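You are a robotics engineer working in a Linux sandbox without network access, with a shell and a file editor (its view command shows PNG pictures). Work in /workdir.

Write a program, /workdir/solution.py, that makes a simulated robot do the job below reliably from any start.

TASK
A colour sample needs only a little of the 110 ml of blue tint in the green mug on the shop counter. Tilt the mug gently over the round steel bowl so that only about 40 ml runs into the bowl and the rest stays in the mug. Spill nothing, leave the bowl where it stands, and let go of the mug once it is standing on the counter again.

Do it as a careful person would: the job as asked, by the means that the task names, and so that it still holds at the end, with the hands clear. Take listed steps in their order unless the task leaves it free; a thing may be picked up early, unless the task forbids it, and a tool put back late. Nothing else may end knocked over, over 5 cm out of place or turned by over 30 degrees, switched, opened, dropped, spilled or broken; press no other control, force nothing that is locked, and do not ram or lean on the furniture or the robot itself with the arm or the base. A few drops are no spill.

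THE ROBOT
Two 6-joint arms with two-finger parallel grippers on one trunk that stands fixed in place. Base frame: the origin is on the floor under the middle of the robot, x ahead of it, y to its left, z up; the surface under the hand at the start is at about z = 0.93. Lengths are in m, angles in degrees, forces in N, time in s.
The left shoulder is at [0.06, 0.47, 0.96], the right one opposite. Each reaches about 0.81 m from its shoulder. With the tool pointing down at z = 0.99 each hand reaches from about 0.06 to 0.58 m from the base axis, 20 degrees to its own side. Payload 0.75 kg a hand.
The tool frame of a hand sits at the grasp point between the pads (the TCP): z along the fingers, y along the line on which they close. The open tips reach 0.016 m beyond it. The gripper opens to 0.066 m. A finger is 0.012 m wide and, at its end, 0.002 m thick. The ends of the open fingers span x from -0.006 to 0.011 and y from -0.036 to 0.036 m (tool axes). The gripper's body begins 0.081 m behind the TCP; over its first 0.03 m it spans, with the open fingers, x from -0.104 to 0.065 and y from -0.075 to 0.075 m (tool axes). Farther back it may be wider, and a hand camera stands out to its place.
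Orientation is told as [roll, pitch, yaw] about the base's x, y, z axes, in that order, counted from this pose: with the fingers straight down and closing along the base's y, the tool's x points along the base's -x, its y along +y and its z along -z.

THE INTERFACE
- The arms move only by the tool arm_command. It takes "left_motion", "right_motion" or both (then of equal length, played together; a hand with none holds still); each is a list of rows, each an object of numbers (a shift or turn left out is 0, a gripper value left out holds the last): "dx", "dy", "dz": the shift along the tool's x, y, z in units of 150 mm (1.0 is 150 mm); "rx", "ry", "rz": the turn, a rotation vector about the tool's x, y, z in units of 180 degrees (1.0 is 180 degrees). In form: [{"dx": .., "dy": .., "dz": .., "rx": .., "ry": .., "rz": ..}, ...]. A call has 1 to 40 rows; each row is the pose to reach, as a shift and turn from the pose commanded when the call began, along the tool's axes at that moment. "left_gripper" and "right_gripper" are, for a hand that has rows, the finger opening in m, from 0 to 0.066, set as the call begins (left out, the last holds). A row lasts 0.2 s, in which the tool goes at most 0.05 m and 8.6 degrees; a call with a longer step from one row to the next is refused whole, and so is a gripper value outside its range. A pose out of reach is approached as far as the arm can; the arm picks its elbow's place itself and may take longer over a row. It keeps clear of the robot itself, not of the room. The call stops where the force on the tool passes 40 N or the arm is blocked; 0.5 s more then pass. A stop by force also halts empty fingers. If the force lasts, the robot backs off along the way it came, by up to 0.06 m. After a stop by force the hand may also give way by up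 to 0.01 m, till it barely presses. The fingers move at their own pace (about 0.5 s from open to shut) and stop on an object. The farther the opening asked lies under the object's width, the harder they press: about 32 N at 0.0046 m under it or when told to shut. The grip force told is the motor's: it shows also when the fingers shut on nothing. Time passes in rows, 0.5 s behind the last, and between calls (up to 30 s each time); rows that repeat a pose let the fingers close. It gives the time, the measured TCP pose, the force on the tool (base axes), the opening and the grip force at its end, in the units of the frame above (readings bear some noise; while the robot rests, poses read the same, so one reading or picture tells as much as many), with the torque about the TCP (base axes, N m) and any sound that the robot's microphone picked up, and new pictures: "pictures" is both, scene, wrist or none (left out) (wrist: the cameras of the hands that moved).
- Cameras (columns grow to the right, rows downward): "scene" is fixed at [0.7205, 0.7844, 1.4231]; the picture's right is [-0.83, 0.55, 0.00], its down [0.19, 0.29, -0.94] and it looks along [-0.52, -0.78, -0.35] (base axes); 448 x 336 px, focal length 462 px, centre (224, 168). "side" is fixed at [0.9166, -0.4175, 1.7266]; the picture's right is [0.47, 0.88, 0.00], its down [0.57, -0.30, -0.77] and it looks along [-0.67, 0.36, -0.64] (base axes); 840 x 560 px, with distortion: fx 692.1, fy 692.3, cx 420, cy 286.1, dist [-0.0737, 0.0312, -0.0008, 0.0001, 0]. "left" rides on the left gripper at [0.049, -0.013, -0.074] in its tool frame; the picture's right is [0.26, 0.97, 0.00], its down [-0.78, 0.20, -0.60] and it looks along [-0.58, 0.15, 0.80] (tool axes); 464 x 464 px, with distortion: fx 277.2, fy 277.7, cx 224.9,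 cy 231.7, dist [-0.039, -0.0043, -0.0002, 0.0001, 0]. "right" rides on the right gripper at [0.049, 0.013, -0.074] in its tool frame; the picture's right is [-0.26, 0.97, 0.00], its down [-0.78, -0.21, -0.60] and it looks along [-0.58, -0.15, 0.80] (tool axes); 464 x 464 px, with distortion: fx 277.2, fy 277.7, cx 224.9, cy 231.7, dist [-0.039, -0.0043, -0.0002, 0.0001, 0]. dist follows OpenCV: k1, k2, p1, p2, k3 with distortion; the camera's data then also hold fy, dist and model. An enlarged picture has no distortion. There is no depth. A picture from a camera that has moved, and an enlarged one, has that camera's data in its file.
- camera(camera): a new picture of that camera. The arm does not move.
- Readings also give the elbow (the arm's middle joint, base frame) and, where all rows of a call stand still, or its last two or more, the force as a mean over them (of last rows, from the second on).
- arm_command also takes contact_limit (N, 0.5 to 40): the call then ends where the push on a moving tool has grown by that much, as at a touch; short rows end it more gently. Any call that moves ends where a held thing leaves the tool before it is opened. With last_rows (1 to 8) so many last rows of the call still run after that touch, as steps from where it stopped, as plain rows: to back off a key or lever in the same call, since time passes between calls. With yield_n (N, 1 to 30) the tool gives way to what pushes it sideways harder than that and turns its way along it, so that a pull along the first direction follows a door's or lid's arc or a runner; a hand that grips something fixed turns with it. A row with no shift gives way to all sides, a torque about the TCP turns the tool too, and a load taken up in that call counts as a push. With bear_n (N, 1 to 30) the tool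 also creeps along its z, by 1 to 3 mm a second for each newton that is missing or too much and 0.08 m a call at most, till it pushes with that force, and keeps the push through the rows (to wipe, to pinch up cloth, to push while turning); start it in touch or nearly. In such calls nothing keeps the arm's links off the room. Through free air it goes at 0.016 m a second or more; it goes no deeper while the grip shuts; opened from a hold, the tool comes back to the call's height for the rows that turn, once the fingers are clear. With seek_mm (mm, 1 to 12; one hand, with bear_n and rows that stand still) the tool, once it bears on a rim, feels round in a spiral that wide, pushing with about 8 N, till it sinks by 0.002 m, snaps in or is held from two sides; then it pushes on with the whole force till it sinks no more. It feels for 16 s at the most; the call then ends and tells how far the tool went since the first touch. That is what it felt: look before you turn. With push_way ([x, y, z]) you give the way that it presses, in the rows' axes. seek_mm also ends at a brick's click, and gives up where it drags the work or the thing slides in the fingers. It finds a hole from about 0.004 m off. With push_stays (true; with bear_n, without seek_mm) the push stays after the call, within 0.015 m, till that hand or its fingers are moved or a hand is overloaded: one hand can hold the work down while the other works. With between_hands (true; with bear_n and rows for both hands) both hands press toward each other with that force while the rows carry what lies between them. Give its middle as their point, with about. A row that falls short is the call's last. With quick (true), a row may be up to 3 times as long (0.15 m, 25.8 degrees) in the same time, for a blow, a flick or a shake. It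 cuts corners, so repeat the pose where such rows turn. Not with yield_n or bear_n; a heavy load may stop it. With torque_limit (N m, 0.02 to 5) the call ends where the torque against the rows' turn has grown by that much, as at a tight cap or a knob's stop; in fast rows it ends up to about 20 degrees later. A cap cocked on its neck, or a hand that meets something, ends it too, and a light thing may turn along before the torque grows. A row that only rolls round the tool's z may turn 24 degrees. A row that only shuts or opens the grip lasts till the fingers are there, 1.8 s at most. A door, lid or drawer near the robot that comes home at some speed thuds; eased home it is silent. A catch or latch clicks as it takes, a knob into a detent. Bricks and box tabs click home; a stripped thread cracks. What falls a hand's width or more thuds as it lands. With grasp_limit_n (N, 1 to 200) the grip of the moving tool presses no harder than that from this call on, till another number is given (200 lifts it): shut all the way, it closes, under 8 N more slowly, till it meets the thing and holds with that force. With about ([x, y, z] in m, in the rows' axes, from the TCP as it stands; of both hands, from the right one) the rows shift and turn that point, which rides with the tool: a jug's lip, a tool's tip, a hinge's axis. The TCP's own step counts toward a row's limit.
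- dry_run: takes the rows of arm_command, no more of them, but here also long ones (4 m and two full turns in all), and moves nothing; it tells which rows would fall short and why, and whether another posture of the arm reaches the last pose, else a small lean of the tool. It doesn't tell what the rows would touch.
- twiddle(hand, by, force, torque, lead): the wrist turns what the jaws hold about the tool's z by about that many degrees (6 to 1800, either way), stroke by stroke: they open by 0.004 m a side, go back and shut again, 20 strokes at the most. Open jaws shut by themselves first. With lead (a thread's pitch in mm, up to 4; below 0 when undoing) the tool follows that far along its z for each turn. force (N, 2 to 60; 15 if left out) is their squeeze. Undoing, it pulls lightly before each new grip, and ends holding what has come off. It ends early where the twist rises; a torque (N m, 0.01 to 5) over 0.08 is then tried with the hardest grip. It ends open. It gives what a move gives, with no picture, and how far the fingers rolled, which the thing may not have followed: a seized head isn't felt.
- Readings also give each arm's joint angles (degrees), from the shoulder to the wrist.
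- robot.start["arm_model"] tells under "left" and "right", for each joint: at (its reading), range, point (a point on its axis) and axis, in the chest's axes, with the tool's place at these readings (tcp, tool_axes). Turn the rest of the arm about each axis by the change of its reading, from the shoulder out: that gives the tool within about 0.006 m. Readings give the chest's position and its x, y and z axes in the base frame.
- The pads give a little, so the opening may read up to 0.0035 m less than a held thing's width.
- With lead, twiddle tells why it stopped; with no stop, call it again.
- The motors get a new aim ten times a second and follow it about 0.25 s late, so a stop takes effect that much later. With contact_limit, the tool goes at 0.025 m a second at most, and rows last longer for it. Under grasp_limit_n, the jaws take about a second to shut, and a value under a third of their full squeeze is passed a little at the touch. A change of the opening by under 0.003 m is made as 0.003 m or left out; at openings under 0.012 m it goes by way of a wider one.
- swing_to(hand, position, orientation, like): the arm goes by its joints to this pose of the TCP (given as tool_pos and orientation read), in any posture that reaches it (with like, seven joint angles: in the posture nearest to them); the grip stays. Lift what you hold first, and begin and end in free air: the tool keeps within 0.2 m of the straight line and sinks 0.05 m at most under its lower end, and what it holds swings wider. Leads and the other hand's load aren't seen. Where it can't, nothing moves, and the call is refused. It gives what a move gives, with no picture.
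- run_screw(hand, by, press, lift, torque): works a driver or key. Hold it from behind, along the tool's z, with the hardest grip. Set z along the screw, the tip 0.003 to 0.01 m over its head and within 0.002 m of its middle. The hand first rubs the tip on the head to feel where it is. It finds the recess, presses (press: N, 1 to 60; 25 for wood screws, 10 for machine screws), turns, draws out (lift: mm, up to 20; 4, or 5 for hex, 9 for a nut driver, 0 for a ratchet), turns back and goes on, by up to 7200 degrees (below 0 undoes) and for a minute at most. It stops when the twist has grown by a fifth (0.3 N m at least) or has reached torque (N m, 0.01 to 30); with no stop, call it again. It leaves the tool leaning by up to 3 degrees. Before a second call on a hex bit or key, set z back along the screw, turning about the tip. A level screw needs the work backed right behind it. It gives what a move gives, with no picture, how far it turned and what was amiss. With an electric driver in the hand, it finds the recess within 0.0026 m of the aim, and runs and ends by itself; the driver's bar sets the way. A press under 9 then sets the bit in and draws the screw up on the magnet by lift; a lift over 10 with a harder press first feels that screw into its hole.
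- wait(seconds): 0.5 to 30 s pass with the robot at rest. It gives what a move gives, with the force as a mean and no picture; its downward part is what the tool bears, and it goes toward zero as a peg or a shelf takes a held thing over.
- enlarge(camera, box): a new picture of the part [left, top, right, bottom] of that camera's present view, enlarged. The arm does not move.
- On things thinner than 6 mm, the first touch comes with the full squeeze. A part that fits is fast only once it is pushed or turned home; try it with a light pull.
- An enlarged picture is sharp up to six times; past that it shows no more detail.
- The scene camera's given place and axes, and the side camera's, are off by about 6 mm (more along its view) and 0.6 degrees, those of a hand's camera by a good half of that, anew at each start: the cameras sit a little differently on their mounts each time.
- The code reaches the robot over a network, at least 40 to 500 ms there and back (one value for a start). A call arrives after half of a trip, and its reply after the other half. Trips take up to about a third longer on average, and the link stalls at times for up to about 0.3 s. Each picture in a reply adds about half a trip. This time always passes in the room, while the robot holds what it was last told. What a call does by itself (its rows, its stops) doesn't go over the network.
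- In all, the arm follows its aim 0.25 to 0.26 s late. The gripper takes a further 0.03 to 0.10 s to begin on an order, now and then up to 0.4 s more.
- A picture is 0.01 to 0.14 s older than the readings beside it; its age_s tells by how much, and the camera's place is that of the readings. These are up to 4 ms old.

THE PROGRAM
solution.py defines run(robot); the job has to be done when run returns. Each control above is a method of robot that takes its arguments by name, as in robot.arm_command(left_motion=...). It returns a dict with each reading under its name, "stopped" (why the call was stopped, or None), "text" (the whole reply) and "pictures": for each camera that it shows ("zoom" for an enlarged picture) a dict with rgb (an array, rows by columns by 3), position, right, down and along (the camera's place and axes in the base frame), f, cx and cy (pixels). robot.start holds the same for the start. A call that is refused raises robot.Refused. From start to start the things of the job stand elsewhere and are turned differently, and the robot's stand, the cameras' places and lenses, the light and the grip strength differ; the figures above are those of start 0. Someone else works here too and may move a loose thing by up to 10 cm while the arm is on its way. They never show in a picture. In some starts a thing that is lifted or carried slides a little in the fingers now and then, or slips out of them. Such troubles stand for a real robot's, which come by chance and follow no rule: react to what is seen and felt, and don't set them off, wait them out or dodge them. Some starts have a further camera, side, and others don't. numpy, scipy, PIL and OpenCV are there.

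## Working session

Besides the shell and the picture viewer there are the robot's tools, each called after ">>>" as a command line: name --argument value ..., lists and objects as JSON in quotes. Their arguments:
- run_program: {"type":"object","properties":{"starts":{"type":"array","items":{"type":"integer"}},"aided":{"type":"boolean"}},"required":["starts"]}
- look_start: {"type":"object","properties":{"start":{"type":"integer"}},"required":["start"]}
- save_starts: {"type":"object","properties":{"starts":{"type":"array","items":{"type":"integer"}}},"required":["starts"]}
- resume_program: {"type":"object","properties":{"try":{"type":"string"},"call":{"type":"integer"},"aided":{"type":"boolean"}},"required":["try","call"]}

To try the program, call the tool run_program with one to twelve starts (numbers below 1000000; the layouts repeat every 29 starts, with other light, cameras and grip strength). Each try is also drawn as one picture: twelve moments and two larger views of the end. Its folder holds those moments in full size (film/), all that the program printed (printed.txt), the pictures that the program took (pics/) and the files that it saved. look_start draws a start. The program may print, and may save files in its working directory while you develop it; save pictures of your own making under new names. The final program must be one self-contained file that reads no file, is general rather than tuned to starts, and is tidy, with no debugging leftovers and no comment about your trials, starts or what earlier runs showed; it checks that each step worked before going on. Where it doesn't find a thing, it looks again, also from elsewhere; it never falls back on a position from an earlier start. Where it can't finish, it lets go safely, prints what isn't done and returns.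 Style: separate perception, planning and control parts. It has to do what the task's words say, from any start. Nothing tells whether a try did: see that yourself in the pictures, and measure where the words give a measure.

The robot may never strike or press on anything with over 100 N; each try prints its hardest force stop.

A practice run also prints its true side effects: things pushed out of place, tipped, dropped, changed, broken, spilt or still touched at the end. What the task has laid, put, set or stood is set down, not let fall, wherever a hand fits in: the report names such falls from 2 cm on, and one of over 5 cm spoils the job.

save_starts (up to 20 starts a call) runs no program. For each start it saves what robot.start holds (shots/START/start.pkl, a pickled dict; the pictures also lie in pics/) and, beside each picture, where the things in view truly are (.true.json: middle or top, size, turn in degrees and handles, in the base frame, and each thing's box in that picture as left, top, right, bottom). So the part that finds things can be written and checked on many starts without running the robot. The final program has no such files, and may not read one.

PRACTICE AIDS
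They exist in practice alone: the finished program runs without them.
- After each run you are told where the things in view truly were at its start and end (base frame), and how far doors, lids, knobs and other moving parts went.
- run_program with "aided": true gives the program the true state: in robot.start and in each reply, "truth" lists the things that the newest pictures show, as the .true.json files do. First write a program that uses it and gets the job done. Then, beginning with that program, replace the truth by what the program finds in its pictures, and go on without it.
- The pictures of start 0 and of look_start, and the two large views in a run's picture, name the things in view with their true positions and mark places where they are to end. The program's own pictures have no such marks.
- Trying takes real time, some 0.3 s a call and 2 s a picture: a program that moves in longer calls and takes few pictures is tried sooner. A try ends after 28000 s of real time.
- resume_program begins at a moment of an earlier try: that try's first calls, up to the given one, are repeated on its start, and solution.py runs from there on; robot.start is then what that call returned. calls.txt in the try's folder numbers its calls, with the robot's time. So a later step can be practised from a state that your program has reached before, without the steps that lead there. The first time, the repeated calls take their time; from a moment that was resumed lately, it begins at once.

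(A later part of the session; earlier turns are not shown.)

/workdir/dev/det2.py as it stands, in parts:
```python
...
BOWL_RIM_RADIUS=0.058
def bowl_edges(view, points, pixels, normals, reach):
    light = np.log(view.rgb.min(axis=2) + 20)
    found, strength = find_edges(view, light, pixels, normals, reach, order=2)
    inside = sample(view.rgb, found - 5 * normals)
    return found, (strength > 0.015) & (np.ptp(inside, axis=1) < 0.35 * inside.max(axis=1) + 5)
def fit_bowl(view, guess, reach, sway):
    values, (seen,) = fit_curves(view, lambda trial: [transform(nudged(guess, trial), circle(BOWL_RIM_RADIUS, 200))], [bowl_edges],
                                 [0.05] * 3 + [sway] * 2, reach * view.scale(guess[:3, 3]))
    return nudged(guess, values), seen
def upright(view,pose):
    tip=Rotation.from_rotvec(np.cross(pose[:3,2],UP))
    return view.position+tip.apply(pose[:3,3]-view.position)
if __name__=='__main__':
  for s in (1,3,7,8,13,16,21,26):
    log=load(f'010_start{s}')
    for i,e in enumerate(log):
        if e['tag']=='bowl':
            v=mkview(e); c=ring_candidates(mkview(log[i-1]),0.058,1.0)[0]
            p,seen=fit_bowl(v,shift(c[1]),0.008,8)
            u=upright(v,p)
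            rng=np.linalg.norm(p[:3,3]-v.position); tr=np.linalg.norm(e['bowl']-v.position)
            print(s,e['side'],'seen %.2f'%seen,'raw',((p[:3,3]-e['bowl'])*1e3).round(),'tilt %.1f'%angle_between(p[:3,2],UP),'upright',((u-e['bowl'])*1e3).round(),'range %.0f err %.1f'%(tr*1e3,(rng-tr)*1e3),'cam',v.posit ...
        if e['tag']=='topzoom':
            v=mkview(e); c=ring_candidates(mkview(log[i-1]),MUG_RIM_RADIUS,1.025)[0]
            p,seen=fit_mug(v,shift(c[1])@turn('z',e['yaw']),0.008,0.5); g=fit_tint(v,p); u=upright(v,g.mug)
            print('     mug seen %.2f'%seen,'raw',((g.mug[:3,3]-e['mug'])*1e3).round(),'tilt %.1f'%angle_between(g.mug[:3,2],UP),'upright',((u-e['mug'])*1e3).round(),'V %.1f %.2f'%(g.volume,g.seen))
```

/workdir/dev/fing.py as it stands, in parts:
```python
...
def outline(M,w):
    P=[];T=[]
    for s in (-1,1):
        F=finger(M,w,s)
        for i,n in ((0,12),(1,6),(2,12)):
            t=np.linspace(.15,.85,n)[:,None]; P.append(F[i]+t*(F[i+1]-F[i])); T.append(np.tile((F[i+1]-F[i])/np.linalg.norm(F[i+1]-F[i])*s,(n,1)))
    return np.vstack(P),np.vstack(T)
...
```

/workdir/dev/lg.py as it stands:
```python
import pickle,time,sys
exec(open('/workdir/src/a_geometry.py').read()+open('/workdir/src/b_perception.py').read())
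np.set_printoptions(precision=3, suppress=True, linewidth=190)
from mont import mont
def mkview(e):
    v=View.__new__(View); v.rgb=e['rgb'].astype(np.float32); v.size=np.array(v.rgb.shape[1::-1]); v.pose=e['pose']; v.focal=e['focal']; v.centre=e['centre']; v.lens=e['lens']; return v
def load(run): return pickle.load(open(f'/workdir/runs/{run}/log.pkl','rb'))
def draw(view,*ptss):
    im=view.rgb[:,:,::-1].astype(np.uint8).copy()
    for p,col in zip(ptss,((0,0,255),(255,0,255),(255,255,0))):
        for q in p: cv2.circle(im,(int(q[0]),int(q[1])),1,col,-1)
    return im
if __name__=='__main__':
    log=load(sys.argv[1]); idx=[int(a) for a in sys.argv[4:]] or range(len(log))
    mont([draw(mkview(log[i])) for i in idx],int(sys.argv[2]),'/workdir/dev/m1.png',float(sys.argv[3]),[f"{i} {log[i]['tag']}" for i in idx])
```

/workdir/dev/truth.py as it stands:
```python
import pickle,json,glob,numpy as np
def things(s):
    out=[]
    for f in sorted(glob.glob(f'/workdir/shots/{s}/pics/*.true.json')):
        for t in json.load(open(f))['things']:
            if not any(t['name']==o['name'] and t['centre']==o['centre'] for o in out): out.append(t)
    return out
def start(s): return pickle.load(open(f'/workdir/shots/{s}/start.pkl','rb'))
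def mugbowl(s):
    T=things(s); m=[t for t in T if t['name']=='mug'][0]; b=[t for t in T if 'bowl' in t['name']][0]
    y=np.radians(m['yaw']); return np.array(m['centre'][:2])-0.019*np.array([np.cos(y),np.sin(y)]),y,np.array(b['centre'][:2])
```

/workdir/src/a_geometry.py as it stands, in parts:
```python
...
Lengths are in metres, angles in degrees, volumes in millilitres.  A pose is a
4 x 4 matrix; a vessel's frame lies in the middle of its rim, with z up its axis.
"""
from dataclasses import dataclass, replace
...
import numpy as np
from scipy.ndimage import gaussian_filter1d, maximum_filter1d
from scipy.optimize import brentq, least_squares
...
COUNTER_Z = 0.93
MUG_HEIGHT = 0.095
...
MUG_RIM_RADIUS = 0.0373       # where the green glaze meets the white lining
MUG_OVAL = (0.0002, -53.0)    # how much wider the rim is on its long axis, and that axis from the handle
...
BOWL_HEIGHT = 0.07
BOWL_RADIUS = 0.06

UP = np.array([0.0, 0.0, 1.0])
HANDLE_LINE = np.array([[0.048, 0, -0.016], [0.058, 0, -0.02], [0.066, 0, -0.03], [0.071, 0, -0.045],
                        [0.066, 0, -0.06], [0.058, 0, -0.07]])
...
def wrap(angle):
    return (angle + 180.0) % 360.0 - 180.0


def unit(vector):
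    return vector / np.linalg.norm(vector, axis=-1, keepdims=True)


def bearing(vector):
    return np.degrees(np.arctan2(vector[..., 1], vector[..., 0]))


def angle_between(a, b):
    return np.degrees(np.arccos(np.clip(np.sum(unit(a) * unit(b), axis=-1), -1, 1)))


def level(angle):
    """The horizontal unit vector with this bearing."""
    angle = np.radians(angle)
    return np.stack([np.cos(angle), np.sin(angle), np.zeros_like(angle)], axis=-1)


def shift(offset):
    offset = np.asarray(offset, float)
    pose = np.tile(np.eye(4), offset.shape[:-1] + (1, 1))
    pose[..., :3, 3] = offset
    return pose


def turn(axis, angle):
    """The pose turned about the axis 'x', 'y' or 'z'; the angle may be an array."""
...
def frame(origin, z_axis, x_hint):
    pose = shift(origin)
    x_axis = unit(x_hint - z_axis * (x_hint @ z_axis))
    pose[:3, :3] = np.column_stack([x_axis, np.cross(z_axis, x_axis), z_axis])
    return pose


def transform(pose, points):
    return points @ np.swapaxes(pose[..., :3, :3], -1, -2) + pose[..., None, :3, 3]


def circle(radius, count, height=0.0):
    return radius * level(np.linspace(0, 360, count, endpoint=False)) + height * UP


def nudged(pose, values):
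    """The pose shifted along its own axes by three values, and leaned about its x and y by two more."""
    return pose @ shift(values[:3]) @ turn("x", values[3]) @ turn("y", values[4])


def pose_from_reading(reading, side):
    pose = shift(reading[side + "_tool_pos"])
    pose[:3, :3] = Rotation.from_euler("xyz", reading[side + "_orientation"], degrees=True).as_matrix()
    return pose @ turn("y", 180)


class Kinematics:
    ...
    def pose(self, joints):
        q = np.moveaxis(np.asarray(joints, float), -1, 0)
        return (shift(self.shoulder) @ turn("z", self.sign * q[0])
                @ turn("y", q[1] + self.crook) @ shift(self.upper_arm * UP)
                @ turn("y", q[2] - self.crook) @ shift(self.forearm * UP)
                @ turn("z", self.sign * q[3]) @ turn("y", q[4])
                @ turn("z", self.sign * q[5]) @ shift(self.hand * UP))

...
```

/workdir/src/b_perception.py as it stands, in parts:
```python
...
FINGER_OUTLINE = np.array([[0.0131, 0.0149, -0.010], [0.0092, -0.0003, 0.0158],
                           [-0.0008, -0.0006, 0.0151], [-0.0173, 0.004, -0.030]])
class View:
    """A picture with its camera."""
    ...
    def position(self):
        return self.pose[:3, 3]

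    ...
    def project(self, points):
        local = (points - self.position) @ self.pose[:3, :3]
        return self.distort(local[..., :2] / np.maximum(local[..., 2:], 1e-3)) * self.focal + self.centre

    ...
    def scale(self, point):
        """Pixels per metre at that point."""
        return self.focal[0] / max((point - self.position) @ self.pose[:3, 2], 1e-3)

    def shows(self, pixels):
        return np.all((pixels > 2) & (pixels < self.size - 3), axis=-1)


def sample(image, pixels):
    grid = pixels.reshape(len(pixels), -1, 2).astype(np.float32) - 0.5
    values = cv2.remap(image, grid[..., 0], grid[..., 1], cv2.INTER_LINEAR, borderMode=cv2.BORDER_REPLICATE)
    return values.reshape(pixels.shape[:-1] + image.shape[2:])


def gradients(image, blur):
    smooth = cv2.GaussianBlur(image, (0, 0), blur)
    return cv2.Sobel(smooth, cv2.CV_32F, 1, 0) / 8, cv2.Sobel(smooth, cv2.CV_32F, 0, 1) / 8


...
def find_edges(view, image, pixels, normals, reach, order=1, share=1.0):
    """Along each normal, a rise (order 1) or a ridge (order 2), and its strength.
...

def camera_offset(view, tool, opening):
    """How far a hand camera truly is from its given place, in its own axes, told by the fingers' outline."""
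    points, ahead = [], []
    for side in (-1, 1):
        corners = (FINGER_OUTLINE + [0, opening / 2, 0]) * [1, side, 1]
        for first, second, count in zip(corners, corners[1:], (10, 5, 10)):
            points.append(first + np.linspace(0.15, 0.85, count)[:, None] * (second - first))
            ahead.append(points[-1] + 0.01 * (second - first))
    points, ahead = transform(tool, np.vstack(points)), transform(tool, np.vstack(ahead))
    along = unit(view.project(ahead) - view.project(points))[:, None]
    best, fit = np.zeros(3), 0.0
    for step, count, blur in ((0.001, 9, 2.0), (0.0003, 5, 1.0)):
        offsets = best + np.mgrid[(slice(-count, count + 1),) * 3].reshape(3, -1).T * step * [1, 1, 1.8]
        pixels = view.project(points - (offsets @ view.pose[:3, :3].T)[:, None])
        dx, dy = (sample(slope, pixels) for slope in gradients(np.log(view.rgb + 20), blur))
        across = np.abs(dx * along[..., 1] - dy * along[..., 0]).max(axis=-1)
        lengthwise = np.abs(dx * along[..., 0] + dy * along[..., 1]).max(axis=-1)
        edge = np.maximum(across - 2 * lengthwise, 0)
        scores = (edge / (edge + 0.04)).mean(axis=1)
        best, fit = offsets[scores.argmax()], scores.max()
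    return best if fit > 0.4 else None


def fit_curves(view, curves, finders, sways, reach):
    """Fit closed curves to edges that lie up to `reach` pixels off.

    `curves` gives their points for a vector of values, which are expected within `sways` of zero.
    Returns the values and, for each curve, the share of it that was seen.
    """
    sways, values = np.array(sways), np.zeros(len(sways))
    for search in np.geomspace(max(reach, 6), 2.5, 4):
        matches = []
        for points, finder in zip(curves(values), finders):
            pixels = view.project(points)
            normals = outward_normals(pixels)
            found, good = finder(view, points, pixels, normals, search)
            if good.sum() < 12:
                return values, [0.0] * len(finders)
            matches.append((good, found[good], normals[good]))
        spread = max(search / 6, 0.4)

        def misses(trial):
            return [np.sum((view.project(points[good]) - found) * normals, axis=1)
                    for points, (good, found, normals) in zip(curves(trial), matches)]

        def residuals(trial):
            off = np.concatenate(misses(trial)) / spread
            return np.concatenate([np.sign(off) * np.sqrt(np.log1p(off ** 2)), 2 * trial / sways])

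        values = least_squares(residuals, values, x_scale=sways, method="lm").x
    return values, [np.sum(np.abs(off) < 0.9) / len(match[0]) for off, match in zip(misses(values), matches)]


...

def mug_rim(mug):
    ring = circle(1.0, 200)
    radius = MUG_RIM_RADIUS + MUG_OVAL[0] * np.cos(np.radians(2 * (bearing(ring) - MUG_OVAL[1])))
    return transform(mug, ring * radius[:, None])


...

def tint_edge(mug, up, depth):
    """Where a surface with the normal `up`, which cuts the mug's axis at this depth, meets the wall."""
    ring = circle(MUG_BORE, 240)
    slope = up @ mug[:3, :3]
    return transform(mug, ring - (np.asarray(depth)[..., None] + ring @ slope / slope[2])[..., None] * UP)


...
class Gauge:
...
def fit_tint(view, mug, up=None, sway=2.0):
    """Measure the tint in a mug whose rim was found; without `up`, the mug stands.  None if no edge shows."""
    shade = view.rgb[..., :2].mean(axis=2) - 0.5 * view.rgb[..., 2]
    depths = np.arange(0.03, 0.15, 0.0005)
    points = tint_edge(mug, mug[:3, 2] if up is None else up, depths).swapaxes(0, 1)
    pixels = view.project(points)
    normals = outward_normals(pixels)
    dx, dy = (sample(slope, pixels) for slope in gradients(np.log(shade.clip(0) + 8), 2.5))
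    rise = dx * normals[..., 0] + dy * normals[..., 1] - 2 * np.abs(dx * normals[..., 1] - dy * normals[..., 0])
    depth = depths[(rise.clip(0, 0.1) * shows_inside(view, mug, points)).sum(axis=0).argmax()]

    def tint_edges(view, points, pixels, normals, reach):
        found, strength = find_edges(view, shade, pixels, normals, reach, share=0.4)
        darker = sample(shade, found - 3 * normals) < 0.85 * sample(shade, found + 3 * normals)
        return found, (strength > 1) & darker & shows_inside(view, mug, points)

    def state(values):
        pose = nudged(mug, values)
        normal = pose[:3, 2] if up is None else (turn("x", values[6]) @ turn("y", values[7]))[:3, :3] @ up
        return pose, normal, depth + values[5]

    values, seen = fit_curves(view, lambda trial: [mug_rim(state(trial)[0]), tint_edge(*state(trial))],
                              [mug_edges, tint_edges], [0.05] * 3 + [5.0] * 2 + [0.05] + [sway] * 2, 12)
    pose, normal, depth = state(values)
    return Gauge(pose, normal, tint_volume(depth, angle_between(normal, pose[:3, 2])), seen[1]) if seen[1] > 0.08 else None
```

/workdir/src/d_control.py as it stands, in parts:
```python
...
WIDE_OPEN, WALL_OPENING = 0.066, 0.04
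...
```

```bash
cd /workdir; python3 - <<'E'
import re
p='src/b_perception.py'; s=open(p).read()

# camera offset from several pictures
a=s.index('def camera_offset'); b=s.index('def fit_curves')
s=s[:a]+'''def camera_offset(view, pictures):
    """How far a hand camera truly is from its given place, in its own axes, told by the open fingers' outline.

    `view` is the camera in the tool's frame.  Edges that show in none of the pictures do not count.
    """
    points, ahead = [], []
    for side in (-1, 1):
        corners = (FINGER_OUTLINE + [0, WIDE_OPEN / 2, 0]) * [1, side, 1]
        for first, second, count in zip(corners, corners[1:], (10, 5, 10)):
            points.append(first + np.linspace(0.15, 0.85, count)[:, None] * (second - first))
            ahead.append(points[-1] + 0.01 * (second - first))
    points = np.vstack(points)
    along = unit(view.project(np.vstack(ahead)) - view.project(points))[:, None]
    best = np.zeros(3)
    for step, count, blur in ((0.001, 9, 2.0), (0.0003, 5, 1.0)):
        offsets = best + np.mgrid[(slice(-count, count + 1),) * 3].reshape(3, -1).T * step * [1, 1, 1.8]
        pixels = view.project(points - (offsets @ view.pose[:3, :3].T)[:, None])
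        scores = 0.0
        for rgb in pictures:
            dx, dy = (sample(slope, pixels) for slope in gradients(np.log(rgb + 20), blur))
            across = np.abs(dx * along[..., 1] - dy * along[..., 0]).max(axis=-1)
            lengthwise = np.abs(dx * along[..., 0] + dy * along[..., 1]).max(axis=-1)
            edge = np.maximum(across - 2 * lengthwise, 0)
            scores += (edge / (edge + 0.04)).mean(axis=1)
        best = offsets[scores.argmax()]
    return best


'''+s[b:]

a=s.index('def mug_rim'); b=s.index('def tint_edge')
s=s[:a]+'''def bowl_edges(view, points, pixels, normals, reach):
    """The bright ridge of the steel rim, with grey inside it."""
    found, strength = find_edges(view, np.log(view.rgb.min(axis=2) + 20), pixels, normals, reach, order=2)
    inside = sample(view.rgb, found - 5 * normals)
    return found, (strength > 0.015) & (np.ptp(inside, axis=1) < 0.35 * inside.max(axis=1) + 5)


def mug_outline():
    ring = circle(1.0, 200)
    return ring * (MUG_RIM_RADIUS + MUG_OVAL[0] * np.cos(np.radians(2 * (bearing(ring) - MUG_OVAL[1]))))[:, None]


@dataclass(eq=False)
class Vessel:
    """How a vessel's rim looks, and how high it is when the vessel stands on the counter."""
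    name: str
    radius: float
    rim_z: float
    outline: np.ndarray
    edges: callable


MUG = Vessel("mug", MUG_RIM_RADIUS, COUNTER_Z + MUG_HEIGHT, mug_outline(), mug_edges)
BOWL = Vessel("bowl", BOWL_RIM_RADIUS, COUNTER_Z + BOWL_HEIGHT, circle(BOWL_RIM_RADIUS, 200), bowl_edges)


def ring_candidates(view, vessel):
    """Middles of level rings of the vessel's size and height that are white or grey inside, the likeliest first."""
    step = 0.002
    size = int(vessel.radius / step) + 6
    offsets = np.mgrid[-size:size + 1, -size:size + 1] * step
    distance, double_angle = np.hypot(*offsets), 2 * np.arctan2(*offsets)
    ring = np.exp(-((distance - vessel.radius) / 0.004) ** 2)
    disc = 1.0 * (distance < vessel.radius - 0.008)
    area = np.mgrid[0.14:0.74:step, -0.7:0.7:step, 0:1][..., 0].transpose(1, 2, 0)
    found = []
    for height in vessel.rim_z + np.linspace(-0.03, 0.03, 5):
        points = area + height * UP
        pixels = view.project(points)
        top, shown = sample(view.rgb, pixels), view.shows(pixels)
        dx, dy = gradients(np.log(top + 20), 1.0)
        edges = ((dx + 1j * dy) ** 2).sum(axis=2)
        edges *= shown / (np.abs(edges) + 0.001)
        roundness = (cv2.filter2D(edges.real, -1, ring * np.cos(double_angle))
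                     + cv2.filter2D(edges.imag, -1, ring * np.sin(double_angle))) / ring.sum()
        grey = shown * np.interp(np.ptp(top, axis=2) / (top.max(axis=2) + 15), [0.25, 0.45], [1, 0])
        scores = roundness * cv2.filter2D(grey, -1, disc / disc.sum())
        peaks = (scores == maximum_filter(scores, 25)) & (scores > 0.3)
        found += zip(scores[peaks], points[peaks])
    best = []
    for _, point in sorted(found, key=lambda entry: -entry[0]):
        if all(angle_between(point - view.position, other - view.position) > 4 for other in best):
            best.append(point)
    return best[:3]


def fit_rim(view, vessel, guess, reach, sway):
    """The vessel's pose, up to `reach` from the guess and leaning by about `sway`.  None if too little shows."""
    values, (seen,) = fit_curves(view, lambda trial: [transform(nudged(guess, trial), vessel.outline)], [vessel.edges],
                                 [0.05] * 3 + [sway] * 2, reach * view.scale(guess[:3, 3]))
    return nudged(guess, values) if seen > 0.3 else None


@dataclass
class Sighting:
    """Where a camera saw a standing vessel's rim.  Its distance is far surer than its bearing."""
    camera: np.ndarray
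    place: np.ndarray


def sighting_of(view, vessel, rim):
    """The sighting with the camera's lean taken out.  None if the vessel would not look so on the counter."""
    sight = Rotation.from_rotvec(np.cross(rim[:3, 2], UP)).apply(rim[:3, 3] - view.position)
    drop = view.position[2] - vessel.rim_z
    if angle_between(rim[:3, 2], UP) > 12 or abs(sight[2] + drop) > 0.035:
        return None
    if np.linalg.norm(sight[:2]) > drop:
        sight = np.sqrt(max(sight @ sight - drop ** 2, 0)) * level(bearing(sight))
    return Sighting(view.position, (view.position + sight) * [1, 1, 0] + vessel.rim_z * UP)


def fuse(sightings):
    """The place that best agrees with sightings from different sides."""
    ways = [level(bearing(sighting.place - sighting.camera)) for sighting in sightings]
    weights = [np.eye(3) + 10 * np.outer(way, way) for way in ways]
    return np.linalg.solve(sum(weights), sum(weight @ seen.place for weight, seen in zip(weights, sightings)))


def find_handle(view, mug):
    """The mug's pose turned so that x points to the handle.  None if no handle shows."""
    red, green, blue = np.moveaxis(view.rgb, -1, 0)
    glaze = np.clip(8 * (green - np.maximum(red, blue)) / (green + 25), 0, 1)
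    turns = np.arange(0.0, 360.0, 2.0)
    pixels = view.project(transform(mug @ turn("z", turns), HANDLE_LINE[:4]))
    found = sample(glaze, pixels) * view.shows(pixels)
    scores = (found - (np.roll(found, 9, axis=0) + np.roll(found, -9, axis=0)) / 2).mean(axis=1)
    scores = gaussian_filter1d(scores, 2, mode="wrap")
    print('handle',scores.max().round(2),np.roll(scores,-scores.argmax())[15:-15].max().round(2))
    return mug @ turn("z", turns[scores.argmax()]) if scores.max() > 0.25 else None


'''+s[b:]
s=s.replace('[mug_rim(state(trial)[0]), tint_edge(*state(trial))]','[transform(state(trial)[0], MUG.outline), tint_edge(*state(trial))]')
open(p,'w').write(s)
p='src/a_geometry.py'; s=open(p).read()
s=s.replace('gaussian_filter1d, maximum_filter1d','gaussian_filter1d, maximum_filter, maximum_filter1d')
s=s.replace('BOWL_RADIUS = 0.06\n','BOWL_RADIUS = 0.06\nBOWL_RIM_RADIUS = 0.0577\nWIDE_OPEN, WALL_OPENING = 0.066, 0.04\n')
s=s.replace("a vessel's frame lies in the middle of its rim, with z up its axis.","a vessel's frame lies in the middle of its rim, with z up its axis\nand the mug's x toward its handle.")
open(p,'w').write(s)
E
cd dev; cat > det3.py <<'E'
from lg import *
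from truth import start
for s in (1,3,7,8,13,16,21,26):
    log=load(f'010_start{s}'); S=[]
    st=start(s)
    for side in ('left','right'):
        cam=View(st['pictures'][side]); cam.pose=np.linalg.inv(pose_from_reading(st,side))@cam.pose
        pics=[cam.rgb]+[e['rgb'].astype(np.float32) for e in log if e['side']==side and e['tag'] in('look','top')]
        t=time.time(); o=camera_offset(cam,pics); t=time.time()-t
        print('   ',side,(o*1e3).round(1),'%.1fs'%t,*[(camera_offset(cam,[p])-o).__mul__(1e3).round().astype(int) for p in pics])
    for i,e in enumerate(log):
        v=mkview(e)
        if e['tag']=='bowl':
            for c in ring_candidates(mkview(log[i-1]),BOWL):
                p=fit_rim(v,BOWL,shift(c),0.008,8); sg=p is not None and sighting_of(v,BOWL,p)
                if sg: S.append(sg); print(s,e['side'],((sg.place-e['bowl'])*1e3).round()); break
        if e['tag']=='topzoom':
            c=ring_candidates(mkview(log[i-1]),MUG)[0]
            p=fit_rim(v,MUG,shift(c),0.008,0.5); h=find_handle(v,p); h2=find_handle(mkview(log[i-1]),p)
            print('   handle err',wrap(bearing(h[:3,0])-e['yaw']).round(),wrap(bearing(h2[:3,0])-e['yaw']).round())
    print(s,'FUSED',((fuse(S)-e['bowl'])*1e3).round())
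E
python3 det3.py
```

```text
    left [-0.6 -0.4 -2.9] 0.4s [ 0  0 -1] [ 0  0 -1] [0 0 1] [-1 -6 19] [ 0  0 -1]
    right [-0.3  4.6 -1.1] 0.3s [0 0 1] [0 0 0] [0 0 0]
1 left [2. 2. 0.]
1 right [-8.  2.  0.]
handle 0.89 0.0
handle 0.89 0.0
   handle err 3.0 3.0
1 FUSED [-5. -1.  0.]
    left [0.  0.3 4.9] 0.4s [ 0  0 -1] [0 0 0] [ 0  0 -1] [0 0 1] [ 0  0 -1]
    right [-3.4  0.   1.8] 0.3s [ 0  0 -1] [ 0  0 -1] [0 0 1]
3 left [23.  8.  0.]
3 right [ 0. -4.  0.]
handle 0.92 0.0
handle 0.92 0.0
   handle err 1.0 1.0
3 FUSED [ 4. -5.  0.]
    left [ 0.3 -1.   5.4] 0.4s [ 0  0 -1] [ 0  0 -1] [0 0 1] [0 0 0] [ 0  0 -1]
    right [0.3 1.  4.1] 0.2s [ 0  0 -1] [0 0 0] [ 0  0 -1]
7 left [-5. -2.  0.]
7 right [ 2. -6.  0.]
handle 0.8 0.0
handle 0.8 0.0
   handle err 4.0 4.0
7 FUSED [-2. -1.  0.]
    left [-1.  -2.7 -4.7] 0.4s [0 0 0] [0 0 1] [0 0 1] [0 0 0] [ 0  0 -1]
    right [2.  2.  3.1] 0.2s [0 0 0] [ 0  0 -1] [0 0 1]
8 left [ 4. -7.  0.]
8 right [227. 718.   0.]
handle 0.91 0.0
handle 0.92 0.0
   handle err 1.0 1.0
8 FUSED [655. 354.   0.]
    left [1.  2.  3.6] 0.4s [0 0 1] [ 0 -1  1] [0 0 1] [0 0 0] [ 0  0 -1]
    right [ 1.3 -1.7  1.3] 0.2s [ 0  0 -1] [0 0 0] [0 0 0]
13 left [-12.  -7.   0.]
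13 right [ 5. -0.  0.]
handle 0.9 0.0
handle 0.9 0.0
   handle err 1.0 1.0
13 FUSED [ 2. -1.  0.]
    left [ 1.7 -1.1 -3.4] 0.4s [0 0 0] [0 0 0] [0 0 0] [-1 -6 19] [0 0 0]
    right [-2.7 -5.   0. ] 0.2s [0 0 0] [ 0  0 -1] [0 0 1]
16 left [ 2. -6.  0.]
handle 0.9 0.17
handle 0.91 0.22
   handle err -2.0 -2.0
16 FUSED [ 2. -6.  0.]
    left [ 1.3 -1.3 -2.5] 0.4s [ 0  0 -1] [0 0 0] [0 0 0] [0 0 0] [0 0 0]
    right [2.3 0.3 9.5] 0.2s [0 0 0] [0 0 0] [0 0 0]
21 left [ 8. -4.  0.]
21 right [-10.   1.   0.]
handle 0.76 0.05
handle 0.79 0.07
   handle err 2.0 -0.0
21 FUSED [-0. -9.  0.]
    left [1.7 1.  2.3] 0.5s [0 0 0] [0 0 0] [0 0 0] [0 0 0] [ 0  0 -1]
    right [-4.  -0.3 -0.7] 0.3s [0 0 0] [ 0  0 -1] [0 0 0]
26 left [-23. -18.   0.]
26 right [-3. -2.  0.]
handle 0.84 0.0
handle 0.88 0.0
   handle err -6.0 -4.0
26 FUSED [-3. -7.  0.]
```

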